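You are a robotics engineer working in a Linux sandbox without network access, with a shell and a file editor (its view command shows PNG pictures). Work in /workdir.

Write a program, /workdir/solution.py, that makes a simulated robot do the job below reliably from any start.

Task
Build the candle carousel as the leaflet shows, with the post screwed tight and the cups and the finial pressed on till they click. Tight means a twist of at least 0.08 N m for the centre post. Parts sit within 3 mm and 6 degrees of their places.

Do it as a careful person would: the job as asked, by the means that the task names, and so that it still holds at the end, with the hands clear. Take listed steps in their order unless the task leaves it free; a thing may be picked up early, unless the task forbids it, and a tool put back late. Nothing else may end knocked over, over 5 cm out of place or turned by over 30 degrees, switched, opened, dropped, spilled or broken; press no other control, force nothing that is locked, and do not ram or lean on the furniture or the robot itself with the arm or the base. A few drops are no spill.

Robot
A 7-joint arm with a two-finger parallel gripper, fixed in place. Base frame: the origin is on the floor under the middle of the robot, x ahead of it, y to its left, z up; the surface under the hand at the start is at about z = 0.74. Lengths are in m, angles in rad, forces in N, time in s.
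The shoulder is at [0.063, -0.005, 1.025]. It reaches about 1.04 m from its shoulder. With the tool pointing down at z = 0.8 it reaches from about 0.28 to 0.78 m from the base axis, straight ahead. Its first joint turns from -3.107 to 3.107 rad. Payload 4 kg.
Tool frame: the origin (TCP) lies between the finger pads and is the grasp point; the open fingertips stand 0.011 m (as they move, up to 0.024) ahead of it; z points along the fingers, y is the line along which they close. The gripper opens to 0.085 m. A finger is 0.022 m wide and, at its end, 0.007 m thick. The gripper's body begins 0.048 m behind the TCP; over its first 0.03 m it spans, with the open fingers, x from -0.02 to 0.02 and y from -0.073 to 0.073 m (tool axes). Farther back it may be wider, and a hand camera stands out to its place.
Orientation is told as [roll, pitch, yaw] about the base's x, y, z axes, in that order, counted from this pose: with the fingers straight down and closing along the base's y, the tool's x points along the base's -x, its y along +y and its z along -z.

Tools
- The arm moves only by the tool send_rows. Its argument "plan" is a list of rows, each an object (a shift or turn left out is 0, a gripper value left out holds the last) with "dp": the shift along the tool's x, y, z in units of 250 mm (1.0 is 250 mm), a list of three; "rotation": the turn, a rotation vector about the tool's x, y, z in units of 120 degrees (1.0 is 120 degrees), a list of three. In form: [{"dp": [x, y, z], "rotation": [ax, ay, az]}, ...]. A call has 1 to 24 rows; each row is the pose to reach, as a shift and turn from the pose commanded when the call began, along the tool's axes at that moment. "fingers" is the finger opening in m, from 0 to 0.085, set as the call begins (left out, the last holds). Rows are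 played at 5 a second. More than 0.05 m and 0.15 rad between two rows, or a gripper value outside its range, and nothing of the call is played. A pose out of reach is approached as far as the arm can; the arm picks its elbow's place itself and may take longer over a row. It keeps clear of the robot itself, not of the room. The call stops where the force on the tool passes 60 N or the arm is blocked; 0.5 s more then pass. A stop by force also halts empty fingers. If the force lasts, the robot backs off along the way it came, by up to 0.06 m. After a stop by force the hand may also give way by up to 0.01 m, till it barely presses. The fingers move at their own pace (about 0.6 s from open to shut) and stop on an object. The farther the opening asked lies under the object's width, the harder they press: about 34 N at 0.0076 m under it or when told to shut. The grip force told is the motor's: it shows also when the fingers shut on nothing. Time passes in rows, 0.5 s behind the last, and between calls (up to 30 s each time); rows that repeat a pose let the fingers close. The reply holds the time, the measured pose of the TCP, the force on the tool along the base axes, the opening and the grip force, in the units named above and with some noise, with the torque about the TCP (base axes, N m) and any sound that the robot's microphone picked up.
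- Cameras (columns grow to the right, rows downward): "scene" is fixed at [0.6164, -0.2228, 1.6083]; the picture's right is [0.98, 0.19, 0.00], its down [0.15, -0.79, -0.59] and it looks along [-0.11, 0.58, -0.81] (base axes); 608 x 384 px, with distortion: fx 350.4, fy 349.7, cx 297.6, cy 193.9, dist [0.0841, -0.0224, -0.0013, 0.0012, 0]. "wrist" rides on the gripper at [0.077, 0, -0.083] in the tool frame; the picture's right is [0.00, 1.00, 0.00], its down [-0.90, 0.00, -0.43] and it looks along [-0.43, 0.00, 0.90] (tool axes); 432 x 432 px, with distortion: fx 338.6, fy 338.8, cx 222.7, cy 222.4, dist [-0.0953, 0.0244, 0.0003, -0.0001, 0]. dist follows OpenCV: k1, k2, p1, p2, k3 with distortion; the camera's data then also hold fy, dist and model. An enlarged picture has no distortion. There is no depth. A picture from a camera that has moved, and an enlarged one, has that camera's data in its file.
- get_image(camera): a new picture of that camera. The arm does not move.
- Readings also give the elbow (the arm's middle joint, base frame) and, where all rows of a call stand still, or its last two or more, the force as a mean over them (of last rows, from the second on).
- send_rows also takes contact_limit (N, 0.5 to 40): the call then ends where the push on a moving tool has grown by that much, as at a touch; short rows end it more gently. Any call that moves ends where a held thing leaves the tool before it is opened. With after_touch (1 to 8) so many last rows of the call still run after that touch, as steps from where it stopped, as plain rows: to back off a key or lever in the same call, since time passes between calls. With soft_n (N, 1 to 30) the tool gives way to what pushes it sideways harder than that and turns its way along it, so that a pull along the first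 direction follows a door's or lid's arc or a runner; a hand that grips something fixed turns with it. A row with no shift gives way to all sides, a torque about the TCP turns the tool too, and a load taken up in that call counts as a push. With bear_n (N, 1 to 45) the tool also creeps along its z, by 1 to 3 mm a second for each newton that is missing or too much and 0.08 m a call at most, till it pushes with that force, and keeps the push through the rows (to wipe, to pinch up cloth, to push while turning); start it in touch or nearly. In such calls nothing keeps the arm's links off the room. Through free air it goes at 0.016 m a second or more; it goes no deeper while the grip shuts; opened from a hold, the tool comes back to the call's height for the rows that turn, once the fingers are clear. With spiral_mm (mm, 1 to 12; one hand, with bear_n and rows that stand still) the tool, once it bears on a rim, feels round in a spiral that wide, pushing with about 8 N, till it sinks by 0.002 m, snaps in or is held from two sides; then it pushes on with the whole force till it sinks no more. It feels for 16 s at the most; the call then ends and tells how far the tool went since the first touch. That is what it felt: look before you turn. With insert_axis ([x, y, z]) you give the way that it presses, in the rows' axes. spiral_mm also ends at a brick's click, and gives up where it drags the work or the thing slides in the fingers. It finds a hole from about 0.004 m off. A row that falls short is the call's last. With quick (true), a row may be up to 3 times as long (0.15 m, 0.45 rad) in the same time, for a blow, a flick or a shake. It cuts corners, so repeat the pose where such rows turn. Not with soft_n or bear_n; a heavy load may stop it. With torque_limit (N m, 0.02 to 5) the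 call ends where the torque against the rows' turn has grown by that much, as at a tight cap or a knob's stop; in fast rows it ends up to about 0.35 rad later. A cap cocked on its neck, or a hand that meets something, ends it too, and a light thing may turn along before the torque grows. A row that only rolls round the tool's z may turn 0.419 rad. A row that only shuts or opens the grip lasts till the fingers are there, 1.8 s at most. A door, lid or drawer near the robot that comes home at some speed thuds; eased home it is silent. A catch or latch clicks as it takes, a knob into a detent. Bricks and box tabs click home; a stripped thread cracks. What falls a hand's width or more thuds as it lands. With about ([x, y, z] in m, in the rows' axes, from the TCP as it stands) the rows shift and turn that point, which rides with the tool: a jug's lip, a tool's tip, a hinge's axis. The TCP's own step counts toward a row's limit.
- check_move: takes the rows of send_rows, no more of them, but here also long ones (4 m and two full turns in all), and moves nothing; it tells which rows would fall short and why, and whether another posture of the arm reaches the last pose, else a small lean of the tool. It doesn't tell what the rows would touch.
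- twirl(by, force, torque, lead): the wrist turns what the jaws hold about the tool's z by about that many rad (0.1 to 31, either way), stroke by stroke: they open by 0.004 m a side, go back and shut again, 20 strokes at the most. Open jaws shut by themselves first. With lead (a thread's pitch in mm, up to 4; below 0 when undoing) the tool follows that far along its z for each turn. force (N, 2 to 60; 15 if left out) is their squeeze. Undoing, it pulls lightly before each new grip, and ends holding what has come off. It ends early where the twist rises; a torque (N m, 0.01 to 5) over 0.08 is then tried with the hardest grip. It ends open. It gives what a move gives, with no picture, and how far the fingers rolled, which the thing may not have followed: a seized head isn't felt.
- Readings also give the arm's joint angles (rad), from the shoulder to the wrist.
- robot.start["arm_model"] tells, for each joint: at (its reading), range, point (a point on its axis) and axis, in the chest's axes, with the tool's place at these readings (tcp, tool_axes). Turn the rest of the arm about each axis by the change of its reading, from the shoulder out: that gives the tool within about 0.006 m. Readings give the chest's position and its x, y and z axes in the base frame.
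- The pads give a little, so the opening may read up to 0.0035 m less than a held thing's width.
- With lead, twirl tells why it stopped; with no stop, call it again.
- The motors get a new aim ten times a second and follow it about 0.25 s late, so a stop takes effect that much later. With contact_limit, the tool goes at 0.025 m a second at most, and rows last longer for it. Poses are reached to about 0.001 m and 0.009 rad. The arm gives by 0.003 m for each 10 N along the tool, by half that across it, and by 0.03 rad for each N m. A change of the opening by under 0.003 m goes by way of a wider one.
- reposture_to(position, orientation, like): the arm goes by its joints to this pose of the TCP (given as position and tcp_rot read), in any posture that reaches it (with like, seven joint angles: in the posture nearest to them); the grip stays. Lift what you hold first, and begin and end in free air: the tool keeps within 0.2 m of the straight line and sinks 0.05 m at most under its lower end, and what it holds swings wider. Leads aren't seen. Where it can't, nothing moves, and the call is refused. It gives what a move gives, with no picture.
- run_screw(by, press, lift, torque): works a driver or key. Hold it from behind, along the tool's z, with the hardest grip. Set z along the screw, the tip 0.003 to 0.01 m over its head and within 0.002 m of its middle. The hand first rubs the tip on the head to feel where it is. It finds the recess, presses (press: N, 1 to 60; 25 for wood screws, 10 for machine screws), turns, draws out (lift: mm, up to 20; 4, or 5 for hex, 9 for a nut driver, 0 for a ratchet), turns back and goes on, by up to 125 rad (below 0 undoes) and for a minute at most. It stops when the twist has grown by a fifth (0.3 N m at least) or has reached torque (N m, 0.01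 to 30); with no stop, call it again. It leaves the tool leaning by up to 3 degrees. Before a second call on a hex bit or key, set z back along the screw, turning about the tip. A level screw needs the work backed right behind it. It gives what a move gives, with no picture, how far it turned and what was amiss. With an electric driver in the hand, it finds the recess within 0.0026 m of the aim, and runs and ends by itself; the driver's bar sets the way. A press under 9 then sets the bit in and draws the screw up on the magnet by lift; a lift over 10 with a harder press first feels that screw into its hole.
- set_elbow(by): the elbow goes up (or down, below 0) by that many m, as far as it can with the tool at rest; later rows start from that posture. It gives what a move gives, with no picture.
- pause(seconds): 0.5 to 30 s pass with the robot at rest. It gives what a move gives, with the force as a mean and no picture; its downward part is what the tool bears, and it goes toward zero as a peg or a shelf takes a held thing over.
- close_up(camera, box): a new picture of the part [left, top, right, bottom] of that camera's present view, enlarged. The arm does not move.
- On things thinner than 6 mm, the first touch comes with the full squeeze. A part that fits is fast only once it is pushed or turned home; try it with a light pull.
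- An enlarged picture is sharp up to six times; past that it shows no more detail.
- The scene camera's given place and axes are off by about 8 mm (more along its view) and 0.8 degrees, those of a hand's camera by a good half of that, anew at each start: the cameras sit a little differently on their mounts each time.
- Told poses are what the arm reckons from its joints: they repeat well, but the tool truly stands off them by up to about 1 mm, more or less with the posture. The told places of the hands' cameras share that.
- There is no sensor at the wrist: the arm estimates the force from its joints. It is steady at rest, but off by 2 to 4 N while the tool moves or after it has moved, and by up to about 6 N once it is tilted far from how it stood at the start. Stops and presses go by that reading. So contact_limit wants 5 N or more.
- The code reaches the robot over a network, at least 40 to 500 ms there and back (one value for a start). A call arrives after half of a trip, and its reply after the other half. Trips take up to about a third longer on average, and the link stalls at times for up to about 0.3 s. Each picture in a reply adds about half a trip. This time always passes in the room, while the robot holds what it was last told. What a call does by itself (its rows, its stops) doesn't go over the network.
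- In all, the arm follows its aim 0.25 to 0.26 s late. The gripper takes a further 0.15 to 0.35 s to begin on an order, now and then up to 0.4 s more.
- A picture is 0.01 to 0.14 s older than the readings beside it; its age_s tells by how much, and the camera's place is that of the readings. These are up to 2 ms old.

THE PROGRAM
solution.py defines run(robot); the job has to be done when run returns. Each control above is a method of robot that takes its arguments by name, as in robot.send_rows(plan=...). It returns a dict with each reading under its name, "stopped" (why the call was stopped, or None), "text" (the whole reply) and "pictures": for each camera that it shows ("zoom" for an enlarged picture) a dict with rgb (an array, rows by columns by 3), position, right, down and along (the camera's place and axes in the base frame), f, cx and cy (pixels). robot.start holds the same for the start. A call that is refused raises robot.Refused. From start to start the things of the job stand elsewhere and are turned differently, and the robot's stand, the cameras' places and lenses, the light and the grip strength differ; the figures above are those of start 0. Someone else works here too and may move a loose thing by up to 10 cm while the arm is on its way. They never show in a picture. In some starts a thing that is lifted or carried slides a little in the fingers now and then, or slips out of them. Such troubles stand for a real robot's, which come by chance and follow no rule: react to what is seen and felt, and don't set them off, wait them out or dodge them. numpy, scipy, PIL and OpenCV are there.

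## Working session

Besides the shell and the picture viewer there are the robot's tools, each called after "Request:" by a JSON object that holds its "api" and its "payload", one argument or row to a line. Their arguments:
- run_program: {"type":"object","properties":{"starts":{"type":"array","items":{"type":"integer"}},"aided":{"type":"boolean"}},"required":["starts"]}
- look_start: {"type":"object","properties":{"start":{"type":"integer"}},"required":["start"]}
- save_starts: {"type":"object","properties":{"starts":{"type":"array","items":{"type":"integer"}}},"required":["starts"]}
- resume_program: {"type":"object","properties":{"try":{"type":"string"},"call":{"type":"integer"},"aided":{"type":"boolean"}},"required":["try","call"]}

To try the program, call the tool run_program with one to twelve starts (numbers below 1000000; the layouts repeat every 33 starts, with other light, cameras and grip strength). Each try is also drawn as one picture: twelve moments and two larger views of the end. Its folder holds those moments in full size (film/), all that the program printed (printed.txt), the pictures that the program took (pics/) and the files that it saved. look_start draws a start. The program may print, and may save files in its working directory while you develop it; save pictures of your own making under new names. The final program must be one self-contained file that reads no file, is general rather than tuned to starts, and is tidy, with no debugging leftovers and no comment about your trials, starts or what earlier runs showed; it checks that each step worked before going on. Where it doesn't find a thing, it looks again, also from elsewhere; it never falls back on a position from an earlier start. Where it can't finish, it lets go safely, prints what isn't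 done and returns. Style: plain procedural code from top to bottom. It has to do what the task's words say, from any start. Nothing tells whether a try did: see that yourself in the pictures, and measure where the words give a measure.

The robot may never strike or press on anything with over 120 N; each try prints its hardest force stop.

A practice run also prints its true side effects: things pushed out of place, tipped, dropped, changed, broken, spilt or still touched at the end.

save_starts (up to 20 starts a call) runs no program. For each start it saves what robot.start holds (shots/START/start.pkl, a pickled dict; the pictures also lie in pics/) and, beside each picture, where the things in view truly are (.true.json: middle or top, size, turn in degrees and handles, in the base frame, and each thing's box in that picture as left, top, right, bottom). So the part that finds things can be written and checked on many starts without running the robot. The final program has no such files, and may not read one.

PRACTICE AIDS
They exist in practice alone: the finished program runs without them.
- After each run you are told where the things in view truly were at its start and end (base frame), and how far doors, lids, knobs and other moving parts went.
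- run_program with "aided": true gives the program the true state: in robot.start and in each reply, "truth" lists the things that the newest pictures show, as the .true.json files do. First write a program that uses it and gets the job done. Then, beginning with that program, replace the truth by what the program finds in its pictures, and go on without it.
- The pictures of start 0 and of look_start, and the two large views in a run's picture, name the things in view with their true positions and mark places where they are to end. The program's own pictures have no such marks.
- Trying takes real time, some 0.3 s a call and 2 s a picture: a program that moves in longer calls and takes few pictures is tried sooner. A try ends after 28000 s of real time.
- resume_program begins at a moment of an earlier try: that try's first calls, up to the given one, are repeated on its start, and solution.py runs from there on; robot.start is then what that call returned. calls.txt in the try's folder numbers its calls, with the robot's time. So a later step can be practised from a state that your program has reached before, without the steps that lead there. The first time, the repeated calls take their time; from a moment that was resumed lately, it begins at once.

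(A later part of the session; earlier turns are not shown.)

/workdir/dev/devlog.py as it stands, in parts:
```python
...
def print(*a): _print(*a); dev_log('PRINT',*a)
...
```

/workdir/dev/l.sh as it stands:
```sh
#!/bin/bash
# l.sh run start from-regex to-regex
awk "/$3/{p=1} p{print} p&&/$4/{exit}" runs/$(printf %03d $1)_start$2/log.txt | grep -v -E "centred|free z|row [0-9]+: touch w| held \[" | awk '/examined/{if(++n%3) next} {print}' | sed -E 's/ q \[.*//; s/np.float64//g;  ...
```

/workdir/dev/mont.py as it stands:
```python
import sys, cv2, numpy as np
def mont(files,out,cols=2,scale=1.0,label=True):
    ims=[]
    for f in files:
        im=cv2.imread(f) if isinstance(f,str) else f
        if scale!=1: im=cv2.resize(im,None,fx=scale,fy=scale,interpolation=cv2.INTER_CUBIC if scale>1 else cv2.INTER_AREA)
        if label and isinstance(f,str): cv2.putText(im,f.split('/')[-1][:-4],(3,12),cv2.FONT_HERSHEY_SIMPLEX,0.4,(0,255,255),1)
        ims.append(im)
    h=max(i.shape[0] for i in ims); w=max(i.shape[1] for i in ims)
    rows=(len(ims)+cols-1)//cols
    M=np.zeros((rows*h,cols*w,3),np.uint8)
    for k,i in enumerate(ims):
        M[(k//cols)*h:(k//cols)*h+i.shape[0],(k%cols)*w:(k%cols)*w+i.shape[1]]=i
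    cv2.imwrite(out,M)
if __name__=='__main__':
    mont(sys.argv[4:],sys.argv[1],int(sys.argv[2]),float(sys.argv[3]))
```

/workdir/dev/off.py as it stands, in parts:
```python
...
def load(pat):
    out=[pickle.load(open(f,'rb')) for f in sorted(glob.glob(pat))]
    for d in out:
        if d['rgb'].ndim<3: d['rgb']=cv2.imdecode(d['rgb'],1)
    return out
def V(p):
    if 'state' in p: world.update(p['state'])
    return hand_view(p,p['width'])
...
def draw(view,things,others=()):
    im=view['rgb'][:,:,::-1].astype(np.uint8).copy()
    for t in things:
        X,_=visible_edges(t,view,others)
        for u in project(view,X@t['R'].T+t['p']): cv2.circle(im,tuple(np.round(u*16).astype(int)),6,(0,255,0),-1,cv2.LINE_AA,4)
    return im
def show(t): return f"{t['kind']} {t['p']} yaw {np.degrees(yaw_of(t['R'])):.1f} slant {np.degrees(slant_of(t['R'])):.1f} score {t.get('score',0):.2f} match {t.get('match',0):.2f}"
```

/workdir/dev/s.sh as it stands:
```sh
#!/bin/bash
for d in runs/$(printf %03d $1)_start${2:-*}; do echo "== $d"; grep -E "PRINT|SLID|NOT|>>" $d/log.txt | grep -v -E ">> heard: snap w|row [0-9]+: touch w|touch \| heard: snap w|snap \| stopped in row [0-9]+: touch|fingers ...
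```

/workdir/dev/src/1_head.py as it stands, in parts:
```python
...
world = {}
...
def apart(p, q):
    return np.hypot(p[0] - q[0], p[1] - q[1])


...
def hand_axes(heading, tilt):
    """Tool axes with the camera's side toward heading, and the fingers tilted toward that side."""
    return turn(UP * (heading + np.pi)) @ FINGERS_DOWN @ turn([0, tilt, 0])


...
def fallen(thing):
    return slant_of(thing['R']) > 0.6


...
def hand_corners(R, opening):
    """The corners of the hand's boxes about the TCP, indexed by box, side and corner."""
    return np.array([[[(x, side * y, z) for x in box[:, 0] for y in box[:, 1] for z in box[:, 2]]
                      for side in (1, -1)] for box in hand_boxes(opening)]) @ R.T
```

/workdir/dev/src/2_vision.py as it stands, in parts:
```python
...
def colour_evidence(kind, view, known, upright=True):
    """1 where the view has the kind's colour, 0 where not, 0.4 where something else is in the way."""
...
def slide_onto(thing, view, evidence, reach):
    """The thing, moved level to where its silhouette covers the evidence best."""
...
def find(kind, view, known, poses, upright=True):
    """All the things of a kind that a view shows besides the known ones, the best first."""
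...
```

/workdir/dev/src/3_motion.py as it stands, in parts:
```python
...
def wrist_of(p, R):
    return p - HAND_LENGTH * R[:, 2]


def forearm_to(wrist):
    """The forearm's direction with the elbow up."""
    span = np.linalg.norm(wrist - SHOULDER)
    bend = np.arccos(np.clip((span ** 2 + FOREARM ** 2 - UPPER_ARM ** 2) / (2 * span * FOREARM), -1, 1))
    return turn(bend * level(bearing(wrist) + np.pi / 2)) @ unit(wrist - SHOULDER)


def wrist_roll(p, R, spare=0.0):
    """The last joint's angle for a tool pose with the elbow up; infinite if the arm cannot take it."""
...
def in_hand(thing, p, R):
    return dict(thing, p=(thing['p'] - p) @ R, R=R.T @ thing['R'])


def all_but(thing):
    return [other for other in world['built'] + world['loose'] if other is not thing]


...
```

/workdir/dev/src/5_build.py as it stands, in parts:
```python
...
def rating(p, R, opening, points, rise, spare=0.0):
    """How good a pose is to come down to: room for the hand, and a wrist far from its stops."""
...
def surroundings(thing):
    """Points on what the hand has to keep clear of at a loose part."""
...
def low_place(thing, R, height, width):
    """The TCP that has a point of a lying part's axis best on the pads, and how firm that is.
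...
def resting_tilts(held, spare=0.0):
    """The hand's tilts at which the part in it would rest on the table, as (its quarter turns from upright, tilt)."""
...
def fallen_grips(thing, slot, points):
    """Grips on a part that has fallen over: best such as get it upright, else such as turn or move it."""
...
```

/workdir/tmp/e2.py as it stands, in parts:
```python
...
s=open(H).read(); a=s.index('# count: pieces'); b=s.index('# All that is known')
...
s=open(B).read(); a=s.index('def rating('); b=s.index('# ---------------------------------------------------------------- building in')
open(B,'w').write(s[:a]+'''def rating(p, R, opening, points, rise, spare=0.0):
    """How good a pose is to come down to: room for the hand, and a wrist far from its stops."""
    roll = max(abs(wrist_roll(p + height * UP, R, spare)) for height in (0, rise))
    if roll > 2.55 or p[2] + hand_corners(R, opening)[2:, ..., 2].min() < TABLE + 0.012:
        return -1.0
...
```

```bash
cd /workdir; bash dev/s.sh 24 | grep -v -E "slipped out|heard: thud"
```

```text
== runs/024_start33
[77 c40] PRINT FORCED SLIP post 6 10
[271 c89] PRINT FORCED SLIP cup 8 14
[531 c233] PRINT set down -0.0447 [0.57 0.21 0.77] -0.5621
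[592 c256]   >> stopped in row 4: the held thing left the tool; the commanded pose is now the measured one w 0.0324 g 0.1000
[680 c293] PRINT set down 0.0155 [0.56 0.21 0.77] -0.5717
[816 c378] PRINT FORCED SLIP fan 5 14
[937 c435] PRINT FORCED SLIP finial 2 15
[1060 c498] PRINT the fingers missed the drop
[1101 c523] PRINT FORCED SLIP drop 9 23
[1148 c550] PRINT there is no room for the hand
[1194 c569] PRINT there is no room for the hand
[1344 c637] PRINT FORCED SLIP drop 7 10
[1395 c664] PRINT there is no room for the hand
[1466 c684]   >> stops so far: 1, the hardest at 78 N | stopped in row 12: the force on the tool passed its limit at 78 N (the readings are from after the stop); the commanded pose is now the measured one w 0.0264 g 0.0000
[1466 c684] PRINT the arm did not get where it was sent
[1468 c686]   >> stops so far: 1, the hardest at 78 N w 0.0264 g 0.1000
[1469 c687]   >> stops so far: 1, the hardest at 78 N w 0.0264 g 0.0000
[1472 c688]   >> stops so far: 1, the hardest at 78 N w 0.0852 g 0.1000
[1474 c690]   >> stops so far: 1, the hardest at 78 N w 0.0852 g 0.1000
[1479 c692]   >> stops so far: 1, the hardest at 78 N w 0.0852 g 0.1000
[1481 c694]   >> stops so far: 1, the hardest at 78 N w 0.0852 g 0.0000
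[1484 c696]   >> stops so far: 1, the hardest at 78 N w 0.0852 g 0.1000
[1492 c698]   >> stops so far: 1, the hardest at 78 N w 0.0852 g 0.0000
[1498 c700]   >> stops so far: 1, the hardest at 78 N w 0.0852 g 0.0000
[1502 c702]   >> stops so far: 1, the hardest at 78 N w 0.0852 g 0.0000
[1502 c703] PRINT there is no room for the hand
[1514 c705]   >> stops so far: 1, the hardest at 78 N w 0.0852 g 0.0000
[1516 c706]   >> stops so far: 1, the hardest at 78 N w 0.0852 g 0.0000
[1517 c707]   >> stops so far: 1, the hardest at 78 N w 0.0852 g 0.0000
[1519 c709]   >> stops so far: 1, the hardest at 78 N w 0.0852 g 0.0000
[1524 c711]   >> stops so far: 1, the hardest at 78 N w 0.0852 g 0.0000
[1526 c713]   >> stops so far: 1, the hardest at 78 N w 0.0852 g 0.0000
[1529 c715]   >> stops so far: 1, the hardest at 78 N w 0.0852 g 0.1000
[1537 c717]   >> stops so far: 1, the hardest at 78 N w 0.0852 g 0.0000
[1542 c719]   >> stops so far: 1, the hardest at 78 N w 0.0852 g 0.0000
[1546 c721]   >> stops so far: 1, the hardest at 78 N w 0.0852 g 0.1000
[1546 c722] PRINT there is no room for the hand
[1565 c724]   >> stops so far: 1, the hardest at 78 N w 0.0852 g 0.0000
[1567 c725]   >> stops so far: 1, the hardest at 78 N w 0.0852 g 0.0000
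[1568 c726]   >> stops so far: 1, the hardest at 78 N w 0.0852 g 0.0000
[1570 c728]   >> stops so far: 1, the hardest at 78 N w 0.0852 g 0.0000
[1575 c730]   >> stops so far: 1, the hardest at 78 N w 0.0852 g 0.0000
[1577 c732]   >> stops so far: 1, the hardest at 78 N w 0.0852 g 0.0000
[1580 c734]   >> stops so far: 1, the hardest at 78 N w 0.0852 g 0.1000
[1587 c736]   >> stops so far: 1, the hardest at 78 N w 0.0852 g 0.1000
[1592 c738]   >> stops so far: 1, the hardest at 78 N w 0.0852 g 0.1000
[1597 c740]   >> stops so far: 1, the hardest at 78 N w 0.0852 g 0.0000
[1597 c741] PRINT there is no room for the hand
[1607 c743]   >> stops so far: 1, the hardest at 78 N w 0.0852 g 0.0000
[1608 c744]   >> stops so far: 1, the hardest at 78 N w 0.0852 g 0.0000
[1610 c745]   >> stops so far: 1, the hardest at 78 N w 0.0852 g 0.1000
[1612 c747]   >> stops so far: 1, the hardest at 78 N w 0.0852 g 0.0000
[1617 c749]   >> stops so far: 1, the hardest at 78 N w 0.0852 g 0.1000
[1619 c751]   >> stops so far: 1, the hardest at 78 N w 0.0852 g 0.0000
[1622 c753]   >> stops so far: 1, the hardest at 78 N w 0.0852 g 0.0000
[1627 c755]   >> stops so far: 1, the hardest at 78 N w 0.0852 g 0.0000
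[1632 c757]   >> stops so far: 1, the hardest at 78 N w 0.0852 g 0.1000
[1636 c759]   >> stops so far: 1, the hardest at 78 N w 0.0852 g 0.0000
[1636 c760] PRINT there is no room for the hand
[1648 c762]   >> stops so far: 1, the hardest at 78 N w 0.0852 g 0.1000
[1648 c762] PRINT Not done: drop 2, drop 3; there is no room for the hand.
== runs/024_start34
[72 c40] PRINT FORCED SLIP post 1 7
[149 c75] PRINT set down 0.0154 [0.37 0.49 0.84] -0.6095
[452 c158] PRINT FORCED SLIP cup 10 14
[584 c221] PRINT set down -0.0643 [0.36 0.49 0.76] -0.0160
[647 c242] PRINT set down -0.0445 [0.23 0.47 0.77] -0.7438
[751 c289] PRINT FORCED SLIP tealight 2 11
[885 c384] PRINT FORCED SLIP fan 7 12
[992 c438] PRINT FORCED SLIP finial 1 11
[1066 c475] PRINT bump 0.0071
[1095 c487] PRINT bump 0.0074
[1124 c499] PRINT bump 0.0067
[1156 c513] PRINT bump 0.0072
[1185 c525] PRINT bump 0.0070
[1186 c526] PRINT the finial cannot be taken
[1246 c554] PRINT bump 0.0077
[1275 c566] PRINT bump 0.0075
[1303 c578] PRINT bump 0.0065
[1332 c590] PRINT bump 0.0065
[1367 c603] PRINT bump 0.0076
[1368 c604] PRINT the finial cannot be taken
[1441 c635] PRINT bump 0.0067
[1474 c647] PRINT bump 0.0060
[1513 c661] PRINT bump 0.0075
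[1549 c675] PRINT bump 0.0073
[1579 c687] PRINT bump 0.0065
[1580 c688] PRINT the finial cannot be taken
[1641 c716] PRINT bump 0.0062
[1672 c728] PRINT bump 0.0068
[1703 c743] PRINT bump 0.0076
[1732 c755] PRINT bump 0.0063
[1761 c767] PRINT bump 0.0070
[1762 c768] PRINT the finial cannot be taken
[1820 c796] PRINT bump 0.0059
[1849 c808] PRINT bump 0.0064
[1879 c820] PRINT bump 0.0079
[1908 c832] PRINT bump 0.0064
[1936 c844] PRINT bump 0.0066
[1938 c845] PRINT the finial cannot be taken
[1991 c870] PRINT bump 0.0071
[2022 c882] PRINT bump 0.0068
[2054 c894] PRINT bump 0.0066
[2086 c906] PRINT bump 0.0064
[2118 c918] PRINT bump 0.0066
[2150 c930] PRINT bump 0.0079
[2151 c931] PRINT the finial cannot be taken
[2154 c933] PRINT Not done: finial 1, drop 1, drop 2, drop 3; the finial cannot be taken.
== runs/024_start35
[67 c39] PRINT FORCED SLIP post 1 10
[140 c83]   SLID post [-6.39 -0.1  12.41] [ 0.4   1.21 -0.81]
== runs/024_start36
[66 c31] PRINT FORCED SLIP post 1 8
[151 c67] PRINT set down -0.0446 [0.1  0.55 0.77] -0.1157
[203 c88] PRINT set down 0.0155 [0.09 0.49 0.81] -0.6519
[402 c132] PRINT FORCED SLIP cup 5 10
[644 c245] PRINT FORCED SLIP tealight 7 13
[796 c335] PRINT FORCED SLIP fan 5 13
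[861 c365]   SLID fan [-4.4  -0.07  7.42] [0.11 0.5  0.19]
[896 c384] PRINT FORCED SLIP finial 2 9
[986 c427] PRINT there is no room for the hand
[1064 c460] PRINT there is no room for the hand
[1144 c493] PRINT there is no room for the hand
[1227 c527] PRINT there is no room for the hand
[1303 c560] PRINT there is no room for the hand
[1389 c595] PRINT there is no room for the hand
[1405 c597] PRINT Not done: finial 1, drop 1, drop 2, drop 3; there is no room for the hand.
== runs/024_start38
[65 c38] PRINT FORCED SLIP post 2 9
[232 c130]   SLID post [-0.    0.   13.72] [ 0.34  2.08 -1.33]
[235 c133]   SLID post [ 3.29 -0.06  3.5 ] [-0.01 -3.72 -0.05]
[380 c151] PRINT FORCED SLIP cup 8 14
[614 c281] PRINT FORCED SLIP tealight 10 14
[737 c350]   >> stopped in row 3: the held thing left the tool; the commanded pose is now the measured one w 0.0320 g 0.0000
[860 c433] PRINT FORCED SLIP fan 7 14
[990 c504] PRINT FORCED SLIP finial 1 10
[1093 c557] PRINT set down -0.0452 [ 0.64 -0.02  0.77] 0.0000
[1134 c578] PRINT set down 0.0141 [ 0.68 -0.08  0.76] 0.9227
[1152 c585]   >> out of reach, approached as far as the arm can: row 21 (row 21: joint 7 at its end (1 is at the shoulder); short by 0.001 m and 0.052 rad) w 0.0849 g 0.0000
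[1152 c585] PRINT the arm did not get where it was sent
[1154 c588]   >> out of reach, approached as far as the arm can: row 2 (row 2: joint 7 at its end (1 is at the shoulder); short by 0.029 m and 0.017 rad) w 0.0849 g 0.0000
[1165 c589] PRINT reposture [-0.07  0.25  0.04  1.31 -0.01  1.58  0.01]
[1257 c647] PRINT FORCED SLIP drop 4 13
[1330 c692] PRINT FORCED SLIP drop 5 14
[1403 c729] PRINT set down -0.0445 [0.31 0.28 0.77] -0.3641
[1518 c796] PRINT the drop is not where it was
[1602 c857] PRINT The carousel is built.
== runs/024_start39
[89 c44] PRINT FORCED SLIP post 8 12
[566 c122] PRINT FORCED SLIP cup 7 14
[684 c171] PRINT set down 0.0156 [0.44 0.38 0.77] 0.2156
[890 c276] PRINT FORCED SLIP tealight 4 7
[978 c316] PRINT the tealight is not where it was
[1067 c349] PRINT the tealight is not where it was
[1142 c382] PRINT the tealight is not where it was
[1229 c414] PRINT the tealight is not where it was
[1300 c447] PRINT the tealight is not where it was
[1389 c480] PRINT the tealight is not where it was
[1393 c482] PRINT Not done: tealight 1, tealight 2, tealight 3, fan 1, finial 1, drop 1, drop 2, drop 3; the tealight is not where it was.
== runs/024_start40
[61 c30] PRINT FORCED SLIP post 5 8
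[156 c65] PRINT set down -0.0441 [0.66 0.06 0.77] 0.1609
[159 c67]   SLID post [-0.   -0.73 -2.22] [ 0.14 -2.59  1.78]
[220 c88] PRINT set down -0.0446 [0.23 0.54 0.77] 0.0081
[328 c121] PRINT set down 0.0148 [0.14 0.54 0.8 ] 0.9085
[395 c144] PRINT the post cannot be taken
[543 c197] PRINT the post cannot be taken
[691 c251] PRINT the post cannot be taken
[834 c304] PRINT the post cannot be taken
[978 c358] PRINT the post cannot be taken
[1122 c411] PRINT the post cannot be taken
[1125 c413] PRINT Not done: post 1, cup 1, cup 2, cup 3, tealight 1, tealight 2, tealight 3, fan 1, finial 1, drop 1, drop 2, drop 3; the post cannot be taken.
== runs/024_start41
[74 c41] PRINT FORCED SLIP post 7 10
[187 c92] PRINT set down -0.0445 [0.36 0.4  0.77] 0.0336
[191 c94]   SLID post [-0.   -0.19  3.08] [-0.04  7.58  0.58]
[241 c113] PRINT set down -0.0446 [0.36 0.33 0.77] 0.0102
[290 c133] PRINT set down 0.0144 [0.49 0.36 0.8 ] 0.9550
[589 c220] PRINT FORCED SLIP cup 14 17
[792 c321] PRINT FORCED SLIP tealight 4 13
[866 c366]   SLID tealight [-0.   -0.04  2.84] [-0.44  0.06 -0.3 ]
[944 c426] PRINT FORCED SLIP fan 5 15
[1087 c500] PRINT FORCED SLIP finial 5 10
[1190 c556] PRINT set down -0.0444 [0.6  0.18 0.77] -0.0108
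[1237 c576] PRINT set down -0.0443 [0.52 0.26 0.77] -0.0064
[1277 c596] PRINT set down 0.0144 [0.56 0.24 0.76] 0.9292
[1350 c637] PRINT FORCED SLIP drop 7 14
[1461 c690]   SLID drop [ 0.   -0.05 11.29] [ 0.05 16.85 -0.33]
[1461 c690] PRINT set down -0.0442 [ 0.36 -0.46  0.78] -0.3060
[1466 c692]   SLID drop [ 0.   -0.18 -1.29] [-0.01 -3.84 -0.19]
[1526 c712]   >> out of reach, approached as far as the arm can: row 7 (row 7: joint 7 at its end (1 is at the shoulder); short by 0.01 m and 0.07 rad) w 0.0140 g 43.4000
[1526 c712] PRINT the arm did not get where it was sent
[1527 c715] PRINT it found no way there; nothing moved
[1528 c718] PRINT it found no way there; nothing moved
[1530 c720]   >> out of reach, approached as far as the arm can: row 1 (row 1: joint 6, 7 at its end (1 is at the shoulder); short by 0.03 m and 0.0 rad) w 0.0140 g 44.1000
[1530 c721] PRINT it found no way there; nothing moved
[1531 c724] PRINT it found no way there; nothing moved
[1532 c726]   >> out of reach, approached as far as the arm can: row 1 (row 1: joint 6, 7 at its end (1 is at the shoulder); short by 0.03 m and 0.0 rad) w 0.0140 g 43.6000
[1532 c727] PRINT it found no way there; nothing moved
[1532 c728] PRINT set down -0.0445 [0.51 0.2  0.77] -0.6863
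[1534 c729]   >> out of reach, approached as far as the arm can: row 2 (row 2: joint 6, 7 at its end (1 is at the shoulder); short by 0.033 m and 0.105 rad) w 0.0140 g 43.5000
[1534 c729] PRINT While setting the part down: the arm did not get where it was sent
[1535 c730] PRINT Not done: drop 1, drop 2, drop 3; it found no way there; nothing moved.
== runs/024_start45
[63 c31] PRINT FORCED SLIP post 2 9
[184 c74]   SLID post [-0.   -0.09  2.  ] [-0.   -3.41  0.73]
[184 c74] PRINT set down -0.0441 [0.12 0.61 0.77] 0.0031
[240 c95] PRINT set down -0.0440 [0.04 0.61 0.77] -0.0097
[290 c116] PRINT set down -0.0440 [0.08 0.57 0.77] -0.0045
[341 c137] PRINT set down -0.0440 [0.04 0.53 0.77] -0.0097
[389 c157] PRINT set down -0.0440 [0.08 0.49 0.77] -0.0046
[399 c162] PRINT the post cannot be taken
[439 c181] PRINT the post is not where it was
[535 c223] PRINT set down -0.0441 [-0.    0.57  0.77] -0.0040
[585 c243] PRINT set down -0.0440 [0.08 0.53 0.77] -0.0053
[636 c263] PRINT set down -0.0440 [0.08 0.49 0.77] -0.0063
[685 c283] PRINT set down -0.0440 [0.08 0.45 0.77] 0.0232
[735 c303] PRINT set down 0.0141 [0.18 0.61 0.8 ] 0.9586
[752 c309] PRINT the post cannot be taken
[791 c328] PRINT the post is not where it was
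[1162 c444] PRINT FORCED SLIP cup 7 17
[1347 c530] PRINT FORCED SLIP tealight 13 17
[1401 c562] PRINT retry tealight
[1428 c572]   >> the tool went since the first touch: [-0.0021, -0.0023, -0.0001] w 0.0377 g 23.3000
[1428 c572] PRINT retry tealight
[1459 c585]   >> the tool went since the first touch: [0.0021, -0.0031, -0.0001] w 0.0377 g 23.5000
[1459 c585] PRINT retry tealight
[1491 c598]   >> the tool went since the first touch: [0.0027, -0.0025, 0.0] w 0.0377 g 23.5000
[1491 c598] PRINT retry tealight
[1492 c599] PRINT the tealight does not go in
[1492 c600] PRINT set down 0.0158 [0.24 0.34 0.77] -0.0041
[1673 c695] PRINT FORCED SLIP fan 7 14
[1813 c757] PRINT FORCED SLIP finial 6 11
[1895 c797] PRINT set down -0.0443 [0.36 0.54 0.77] 0.0000
[1946 c818] PRINT set down 0.0154 [0.29 0.57 0.77] -0.5935
[2028 c860] PRINT FORCED SLIP drop 12 15
[2064 c885] PRINT FORCED SLIP drop 2 12
[2182 c964] PRINT The carousel is built.
== runs/024_start47
[90 c49] PRINT FORCED SLIP post 4 8
[352 c121] PRINT FORCED SLIP cup 9 24
[472 c171] PRINT set down 0.0148 [0.12 0.58 0.77] 0.3778
[652 c267] PRINT FORCED SLIP tealight 9 12
[777 c345] PRINT FORCED SLIP fan 10 13
[979 c432] PRINT FORCED SLIP finial 7 10
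[1090 c488] PRINT set down -0.0448 [ 0.68 -0.1   0.77] -0.0113
[1143 c511] PRINT set down 0.0158 [0.28 0.37 0.77] -0.6160
[1236 c561] PRINT FORCED SLIP drop 6 14
[1354 c623] PRINT FORCED SLIP drop 5 9
[1521 c720] PRINT the drop is not where it was
[1609 c754] PRINT the drop is not where it was
[1679 c790] PRINT there is no room for the hand
[1760 c820] PRINT the drop is not where it was
[1809 c841] PRINT the drop is not where it was
[1896 c877] PRINT there is no room for the hand
[1973 c907] PRINT the drop is not where it was
[1989 c909] PRINT Not done: drop 3; the drop is not where it was.
```

```bash
cd /workdir && sed -i 's/|arm can: row 1 w"/|arm can: row 1 w|N w 0|slipped out|heard: thud"/' dev/s.sh; bash dev/l.sh 24 40 "c121\] PRINT" "c144\] PRINT" | grep -v -E "ELBOW|>>"; bash dev/l.sh 24 45 "c74\] PRINT" "c116\] PRINT" | grep -E "grip |examined";  bash dev/l.sh 24 45 "c162\] PRINT" "c181\] PRINT" | grep -E "post"; n=$(grep -E "examined" runs/024_start40/log.txt | sed -n 12p | sed -E 's/.* v([0-9]+) .*/\1/'); echo $n; cat > tmp/a.py <<E
exec(open('dev/off.py').read())
def L(s,n): return load(f'runs/024_start{s}/v{n:03d}.pkl')[0]
v=V(L(40,$n+1)); x=[x for x in world['loose'] if x['kind']=='post'][0]
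ev=colour_evidence('post',v,all_but(x)); print(show(slide_onto(x,v,ev,10)))
cv2.imwrite('tmp/m.jpg',np.hstack([draw(v,[x]),np.dstack([ev*255]*3)]))
E
python3 tmp/a.py
```

```text
c121 PRINT set down 0.0148 [0.14 0.54 0.8 ] 0.9085
c124 v45 in hand post [160.2 539.9 778.3] slant 2.1 m 0.93 |T d [-0.2 -0.5 -0.8] tilt 2 moved [ 0.36 -0.44 1.65] 2.1deg
c124 v45 locked post [159.9 540.5 781.8] slant 0.5 m 0.93 |T d [-3.1 -0.1 2.8] tilt 2 moved [ 0.06 -1.07 -1.88] 0.8deg
c124 adj post [ 0. -0.27 -1.88] [0.84 0.06 2.37]
c134 v48 examined post [160. 539.9 739.1] slant 0.0 sc 0.52 m 0.98 |T d [-1. -0.2 -0.9] tilt 0 moved [ 0.44 -0.86 4.24] 0.4deg
c134 grip 0.0145 roll 1.8959 tilt 0.0000 0.0120 True
c142 v52 examined post [160. 539.9 739. ] slant 0.0 sc 0.53 m 0.97 |T d [-1. -0.1 -1. ] tilt 0 moved [-0.02 0.01 0.01] 0.0deg
c142 grip 0.0151 roll -1.8977 tilt 0.0000 0.0120 True
c144 PRINT Trying again: the post cannot be taken
c86 v34 examined post [117. 549. 753.5] slant 94.6 sc 0.87 m 0.61 |T d [ 0.4 -0.2 -2.1] tilt 95 moved [-2.09 2.05 1.32] 1.1deg
c86 grip -0.0000 roll 0.0726 tilt -0.0200 0.0120 False
c106 v41 examined post [ 39.4 550.3 753.8] slant 94.9 sc 0.87 m 0.57 |T d [ 0.4 -0.9 -1.2] tilt 94 moved [ 0.65 0.9 -0.25] 1.0deg
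c106 grip -0.0000 roll -0.0338 tilt -0.0200 0.0120 False
c162 PRINT Trying again: the post cannot be taken
c173 post [376.4 482.7 752. ] slant 0.0 sc 0.56 m 0.57 |T d [297.4 -18.3 73. ] tilt 94
c173 STEP post 0 cpu 118.1761
c181 v68 examined post [376.4 482.7 752. ] slant 0.0 m 0.00 |T d [297.4 -18.3 73. ] tilt 94 moved [0. 0. 0.] 0.0deg
c181 PRINT Trying again: the post is not where it was
41
post [0.1735 0.5382 0.754 ] yaw -4.7 slant 92.2 score 0.79 match 0.56[ WARN:0@0.421] global loadsave.cpp:1063 imwrite_ Unsupported depth image for selected encoder is fallbacked to CV_8U.
```

View /workdir/tmp/m.jpg

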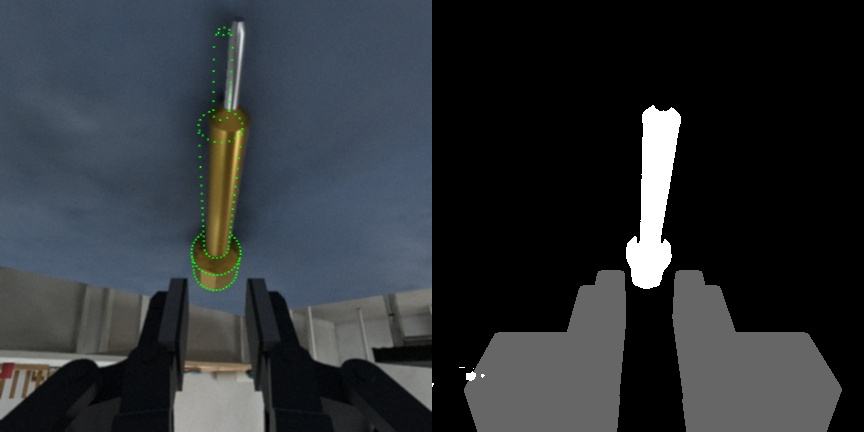

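```bash
cd /workdir && cat >> dev/off.py <<'E'
def L(r,s,n): return load(f'runs/{r:03d}_start{s}/v{n:03d}.pkl')[0]
def ST(r,s,c):
    import re
    fs={int(re.search(r'state_(\d+)',f).group(1)):f for f in glob.glob(f'runs/{r:03d}_start{s}/state_*')}
    world.update(pickle.load(open(fs[max(k for k in fs if k<=c)],'rb')))
def ev3(ev): return np.dstack([ev*255]*3).astype(np.uint8)
E
cat > tmp/a.py <<E
exec(open('dev/off.py').read())
v=V(L(24,40,49)); x=[x for x in world['loose'] if x['kind']=='post'][0]
ev=colour_evidence('post',v,all_but(x)); print(show(slide_onto(x,v,ev,10)), [show(f) for f in find('post',v,all_but(x),[(0,np.eye(3))])])
cv2.imwrite('tmp/m.jpg',np.hstack([draw(v,[x]),ev3(ev)]))
ST(24,45,86)
for n in (35,42):
    v=V(L(24,45,n)); x=[x for x in world['loose'] if fallen(x)][0]; print(show(x),x['R'][:,2],len(x['beside']))
    G=list(fallen_grips(x,0,surroundings(x)))[:22]
    for g in G: 
        t=np.arcsin(g['R'][2,0]); rt=resting_tilts(in_hand(x,g['p'],g['R']),.1)
        if rt and min(rt)[0]==0: print('  ',round(t,2),round(g['merit'],4),round(low_place(x,g['R'],.055,.012)[1],4),round(rating(g['p'],g['R'],.024,surroundings(x),.06),4), round(wrist_roll(g['p'],g['R']),2), g['p'][2]+hand_corners(g['R'],.024)[2:,...,2].min())
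E
python3 tmp/a.py
```

```text
post [0.1584 0.5388 0.7391] yaw 0.0 slant 0.0 score 0.44 match 0.98 []
post [0.117  0.549  0.7535] yaw -1.3 slant 94.6 score 0.87 match 0.61 [ 0.021   0.9966 -0.08  ] 0
   -0.7 -0.9938 0.005 -1.0 inf 0.7652996293572935
   1.0 -0.9926 0.005 -1.0 inf 0.759604046646612
post [0.0394 0.5503 0.7538] yaw -0.0 slant 94.9 score 0.87 match 0.57 [ 0.0008  0.9964 -0.0852] 74
   -0.7 -0.9938 0.005 -1.0 inf 0.7652513062245025
   1.0 -0.9926 0.005 -1.0 inf 0.7595557235138211
```

View /workdir/tmp/m.jpg

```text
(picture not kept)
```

```bash
cd /workdir; cat > tmp/a.py <<E
exec(open('dev/off.py').read())
v=V(L(24,40,49)); s=v['rgb'][178:195,220:225].reshape(-1,3).mean(0)+4; print(s,np.log(s[0]/s[1]),np.log(s[2]/s[1]))
for tilt in (1.0,-0.7):
  print('tilt',tilt)
  for r in (.32,.4,.48,.56,.64):
    row=[]
    for h in np.radians(np.arange(0,181,15)):
        R=hand_axes(h,tilt); p=np.array([.06+r,0,.76]); b=np.arccos(forearm_to(wrist_of(p,R))@R[:,2])
        row.append(f'{wrist_roll(p,R):4.1f}/{b:.1f}')
    print(r,' '.join(row))
E
python3 tmp/a.py; grep -E "joint 7 at its end" -B3 runs/024_start41/log.txt | head -8| cut -c1-260; grep -E "joint 7 at its end" -B3 runs/024_start38/log.txt | head -4| cut -c1-260;
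```

```text
[50.1529 49.4235 37.3176] 0.014650504 -0.28096032
tilt 1.0
0.32  inf/3.1  inf/2.0  inf/1.3  inf/1.0 -2.9/0.9 -3.1/1.0  3.0/1.1  2.9/1.2  2.9/1.4  2.9/1.5  3.0/1.6  3.1/1.6  3.1/1.6
0.4  inf/2.1  inf/1.7  inf/1.3 -2.8/1.0 -3.1/1.0  3.0/1.1  2.8/1.2  2.8/1.4  2.8/1.5  2.8/1.7  2.9/1.8  3.0/1.9  inf/1.9
0.48  inf/1.6  inf/1.4 -2.9/1.2 -3.1/1.0  2.9/1.0  2.8/1.1  2.7/1.3  2.6/1.5  2.6/1.7  inf/1.9  inf/2.2  inf/2.4  inf/2.4
0.56 -3.1/1.2 -3.1/1.1 -3.1/1.0  2.9/1.0  2.7/1.0  2.5/1.2  2.5/1.4  2.4/1.7  inf/2.1  inf/2.3  inf/2.4  inf/2.4  inf/2.5
0.64 -3.1/0.9  3.1/0.9  2.9/0.9  2.7/0.9  2.5/1.0  2.3/1.3  2.2/1.6  inf/2.0  inf/2.1  inf/2.3  inf/2.4  inf/2.4  inf/2.5
tilt -0.7
0.32 -0.0/1.3  0.1/1.3  0.2/1.2  0.2/1.1  0.3/1.0  0.3/0.9  0.2/0.8  0.1/0.7 -0.1/0.7  inf/0.8  inf/1.1  inf/1.5  inf/1.9
0.4 -0.0/1.5  0.1/1.5  0.2/1.4  0.3/1.3  0.4/1.2  0.4/1.1  0.4/0.9  0.4/0.8  0.2/0.7 -0.1/0.7  inf/0.8  inf/1.0  inf/1.1
0.48 -0.0/1.8  0.2/1.7  0.3/1.7  0.4/1.5  0.5/1.4  0.6/1.2  0.6/1.0  0.6/0.9  0.5/0.7  0.3/0.7  0.1/0.7 -0.0/0.7 -0.0/0.8
0.56  inf/2.2  inf/2.2  inf/2.2  0.6/1.9  0.7/1.6  0.8/1.4  0.8/1.2  0.8/1.0  0.8/0.8  0.6/0.6  0.4/0.5  0.1/0.5  0.0/0.5
0.64  inf/2.2  inf/2.2  inf/2.2  inf/2.1  inf/2.0  1.0/1.7  1.0/1.3  1.0/1.1  1.0/0.8  0.9/0.6  0.8/0.5  0.4/0.4  0.0/0.3
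[1515 c709]   v276 gripped drop [ 376.3 -490.9  742.5] yaw -0.1 slant 84.8 sc 0.94 m 0.87 |T d [ 0.2 -0.9 -0.6] yaw -153.0 tilt 84 moved [-0.79  0.14 -0.21] 0.2deg
[1515 c709]   held [-31.42   0.04  58.82] [ 0.7   0.   -0.71]
[1516 c710]   placing 0.0081 roll -2.2681 tilt 0.7787
[1526 c712]   >> out of reach, approached as far as the arm can: row 7 (row 7: joint 7 at its end (1 is at the shoulder); short by 0.01 m and 0.07 rad) w 0.0140 g 43.4000 q [ 0.65  1.58  2.46  1.65  1.6  -1.96 -3.06]
[1139 c580]   v236 in hand finial [680.6 -59.5 778.9] yaw -47.4 slant 0.3 sc 0.00 m 0.93 |T d [ 0.7  0.6 -1.1] yaw 102.0 tilt 0 moved [0.18 0.11 1.41] 0.2deg
[1139 c580]   v236 locked finial [680.7 -59.6 779.7] yaw -47.4 slant 0.3 sc 0.00 m 0.93 |T d [ 0.7  0.3 -0.3] yaw 102.0 tilt 0 moved [0.02 0.11 0.7 ] 0.1deg
[1141 c581]   centred [ 0.07 -0.21]
[1152 c585]   >> out of reach, approached as far as the arm can: row 21 (row 21: joint 7 at its end (1 is at the shoulder); short by 0.001 m and 0.052 rad) w 0.0849 g 0.0000 q [ 0.59  1.4   1.77  1.38  1.69 -1.53 -3.06]
```

```bash
cd /workdir && bash dev/l.sh 24 33 "c48[0-9]\] STEP" "c498\] PRINT" | tail -7; bash dev/l.sh 24 33 "c54[0-9]\] STEP" "c550\] PRINT" | grep -v -E "ELBOW|>>"; bash dev/l.sh 24 33 "c67[0-9]\] STEP" "c684\] PRINT" | grep -v -E "ELBOW|>>"; cd runs; python3 ../dev/mont.py ../tmp/m.jpg 4 0.7 $(ls 024_start33/*examined.jpg | sed -n '1,2p') $(ls 024_start33/*mishap.jpg | sed -n '7p;13p') $(ls 024_start34/*examined.jpg | tail -2) $(ls 024_start36/*examined.jpg | tail -2) $(ls 024_start39/*examined.jpg | tail -2) $(ls 024_start47/*examined.jpg | tail -2)
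```

```text
c544 STEP drop 0 cpu 192.0326
c550 v201 examined drop [569.9 565. 742.4] slant 84.6 sc 0.82 m 0.88 |T d [ 0.1 0.3 -0.6] tilt 84 moved [ 1.25 0.85 -0.19] 1.6deg
c550 grip -0.1215 roll 0.2150 tilt 0.3200 0.0630 False
c550 PRINT Trying again: there is no room for the hand
c677 STEP drop 1 cpu 290.4398
c683 v260 examined drop [537.5 457.4 757.6] slant 84.8 sc 0.62 m 0.90 |T d [-0.1 1.2 -1.5] tilt 84 moved [-40.9 43.89 -11.59] 84.8deg
c683 grip -0.0961 roll 0.6177 tilt -0.7000 0.0144 True
c684 PRINT Trying again: the arm did not get where it was sent
```

View /workdir/tmp/m.jpg

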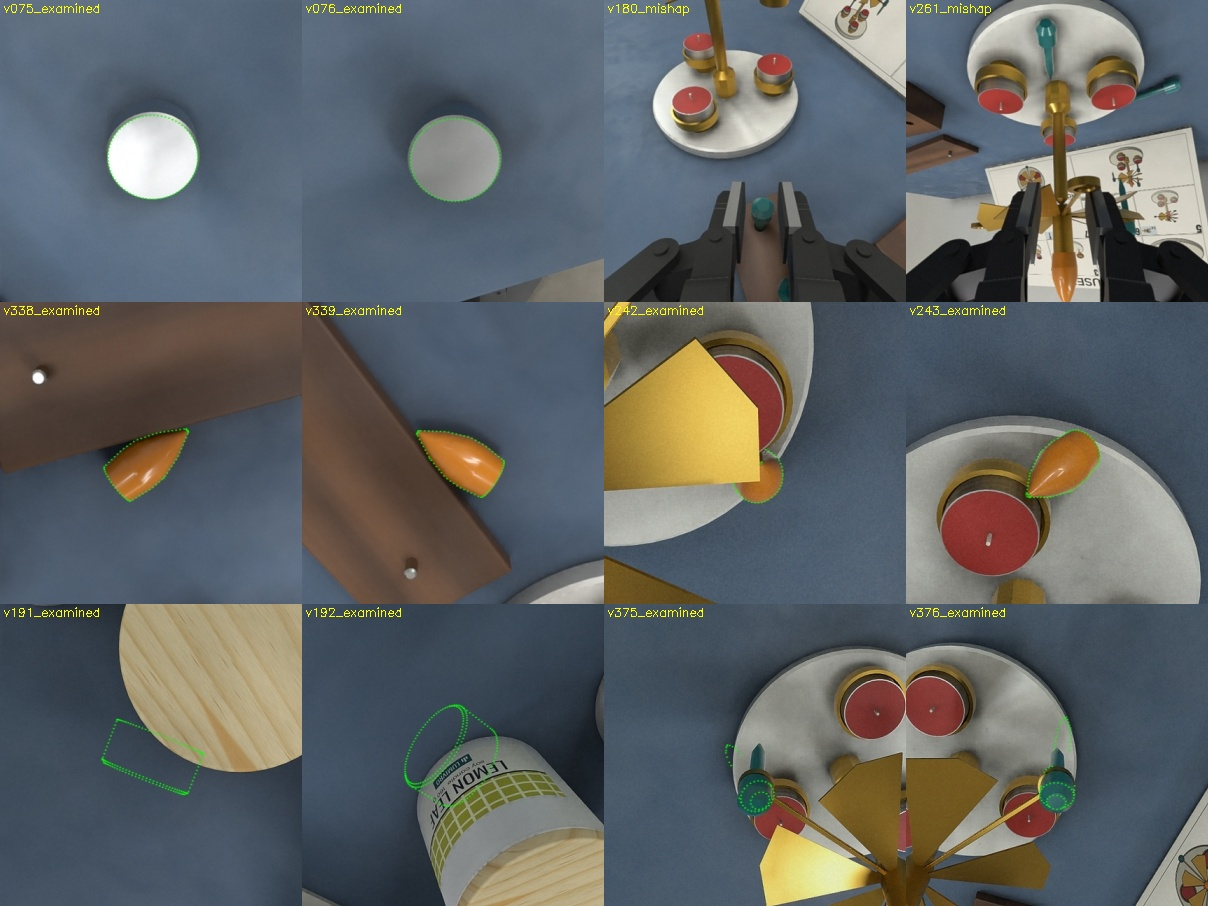

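```bash
cd /workdir && cat > tmp/a.py <<'E'
exec(open('dev/off.py').read())
import re,os
for f in sorted(glob.glob('runs/0[12]*/log.txt')):
    Ls=open(f).read().split('\n'); d=os.path.dirname(f)
    for i,l in enumerate(Ls):
        if 'slipped out' in l and not any('FORCED' in x for x in Ls[i-4:i]):
            g=[x for x in Ls[:i] if ' gripped ' in x][-1]; home=np.array(re.search(r'\[([^]]*)\] yaw',g).group(1).split(),float)
            n=max(int(m) for x in Ls[:i] for m in re.findall(r'  v(\d+) ',x))+1
            try: s=pickle.load(open(f'{d}/v{n:03d}.pkl','rb'))['state']
            except Exception as e: continue
            print(d[5:],l.split('the ')[1][:10],'from home',round(apart(s['p']*1e3,home)),'from foot',round(apart(s['p'],s['built'][0]['p'])*1e3),'z',round(s['p'][2],3), 'dt',int(l[1:].split()[0])-int(g[1:].split()[0]))
E
python3 tmp/a.py; bash dev/l.sh 24 33 "c49[0-9]\].*near" "c498\] PRINT" | tail -4;  bash dev/l.sh 24 45 "c55[0-9]\].*in hand" "c562\] PRINT" | tail -7; bash dev/l.sh 24 47 "c623\] PRINT" "c720\] PRINT" | grep -E "find fan|seated|STEP|examined|PRINT"
```

```text
016_start19 finial sli from home 338 from foot 29 z 0.974 dt 5
016_start2 cup slippe from home 0 from foot 303 z 0.81 dt 2
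016_start2 tealight s from home 90 from foot 107 z 0.871 dt 4
016_start4 cup slippe from home 1 from foot 168 z 0.81 dt 2
016_start8 cup slippe from home 236 from foot 39 z 0.951 dt 5
024_start33 tealight s from home 52 from foot 82 z 0.954 dt 4
024_start33 tealight s from home 26 from foot 235 z 0.807 dt 2
024_start38 post slipp from home 125 from foot 1 z 0.915 dt 4
024_start38 tealight s from home 1 from foot 255 z 0.862 dt 3
c494 v179 near drop [635.8 319.2 852.1] slant 177.7 sc 0.51 m 0.71 |T d [ 0.5 -0.6 43.6] tilt 0 moved [-2.09 0.24 0.04] 1.9deg
c498 PRINT Trying again: the fingers missed the drop
c557 placing 0.0157 roll 0.6763 tilt -0.0041
c559 v215 in hand tealight [491.6 369.8 789.8] slant 0.1 m 0.94 |T d [ 0.6 -1.2 -1.2] tilt 0 moved [-0.74 -0.1 0.5 ] 0.2deg
c559 v215 locked tealight [491.7 370.8 790.7] slant 1.0 m 0.94 |T d [ 0.7 -0.4 -0.3] tilt 0 moved [ 0.22 -0.2 -0.44] 0.8deg
c560 v216 seat cup [492.3 370.4 756.4] slant 0.0 m 0.87 |T d [ 0.3 -0.6 0.4] tilt 0 moved [ 0.02 -0.12 0.06] 0.0deg
c560 placing 0.0157 roll 0.6761 tilt -0.0041
c562 lowered: gap 17.6678 off [0.7 0.51] F [1.8, -2.0, 0.7]
c562 PRINT retry tealight
c623 PRINT FORCED SLIP drop 5 9
c624 PRINT Trying again: the drop slipped out of the fingers
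c631 v247 find fan fan [506.7 305.5 875.4] slant 2.8 m 0.96 |T d [11.9 10.2 -0.6] tilt 3 moved [-0.84 0.02 -0.19] 0.5deg
c632 v248 seated drop [438.6 254. 838.4] slant 1.2 m 0.22 |T d [ 23.2 23.4 123.9] tilt 84 moved [ 1.78 -1.44 -0.14] 1.2deg
c634 v249 seated drop [438.1 253. 832.5] slant 1.7 m 0.29 |T d [ 22.5 22.7 118. ] tilt 84 moved [ 2.61 -0.7 5.75] 1.7deg
c636 v250 seated drop [436.9 255.4 838.7] slant 1.6 sc -0.07 m 0.29 |T d [ 22.6 24.9 124.2] tilt 84 moved [ 0.15 -0.06 -0.39] 1.6deg
c638 v251 seated drop [437.3 256. 829.8] slant 1.1 m 0.29 |T d [ 22.2 24.4 115.3] tilt 84 moved [0.03 0.88 8.53] 1.1deg
c644 STEP drop 1 cpu 255.4456
c673 v264 seated drop [436.8 253. 835.9] slant 1.9 sc 0.67 m 0.80 |T d [-0.7 0.9 -0.6] tilt 3 moved [-1.25 1.32 2.37] 1.9deg
c673 STEP drop 2 cpu 260.6028
c682 v268 examined drop [445. 222.9 741.8] slant 84.2 sc 0.89 m 0.87 |T d [-0.1 0.8 -1. ] tilt 84 moved [-50.89 4.05 4.18] 84.2deg
c705 v277 seated drop [586.8 267. 845. ] slant 4.2 sc 0.56 m 0.86 |T d [ 0.6 -1. 2.4] tilt 3 moved [-4.21 -0.04 -6.68] 4.2deg
c705 STEP end 0 cpu 285.4441
c707 v278 find fan fan [506.5 305.3 875.9] slant 3.0 m 0.96 |T d [12.5 9.8 -0.1] tilt 3 moved [-0.52 -0.72 0.14] 2.0deg
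c708 v279 seated drop [499.5 390. 836.2] slant 3.0 sc 0.75 m 0.97 |T d [0.1 0.8 0.6] tilt 3 moved [-2.51 0.63 2.13] 3.0deg
c709 v280 seated drop [438.8 253.9 836.1] slant 3.0 sc 0.72 m 0.99 |T d [ 0.3 1.5 -0.4] tilt 3 moved [-2.45 0.52 2.16] 3.0deg
c710 v281 seated drop [584.5 270.8 843.3] slant 1.7 sc 0.71 m 0.87 |T d [-1.3 1.2 0.7] tilt 3 moved [ 0.06 0.15 -4.96] 1.7deg
c711 v282 seated finial [505.1 306.3 911.8] slant 3.0 sc 0.79 m 0.98 |T d [ 0.3 0.7 -0.2] tilt 3 moved [-0.49 0.31 -0.04] 3.0deg
c712 v283 seated tealight [550.5 339.6 775.1] slant 1.2 sc 0.38 m 0.67 |T d [-0.5 0.7 3.1] tilt 0 moved [ 1.07 0.17 -2.78] 1.2deg
c713 v284 seated tealight [455. 328.5 772.4] slant 0.3 sc 0.95 m 1.00 |T d [0. 1.5 0.4] tilt 0 moved [ 0.33 0.35 -0.14] 0.3deg
c714 v285 seated tealight [512.5 249.9 771.8] slant 0.3 sc 0.30 m 0.80 |T d [-0.6 0.9 -0.2] tilt 0 moved [ 0.3 -0.49 0.48] 0.3deg
c720 v288 examined drop [586.6 269.2 837.1] slant 2.2 sc 0.63 m 0.41 |T d [ 0.7 0.1 -5.4] tilt 3 moved [ 1.69 -1.86 1.15] 2.2deg
c720 PRINT Trying again: the drop is not where it was
```

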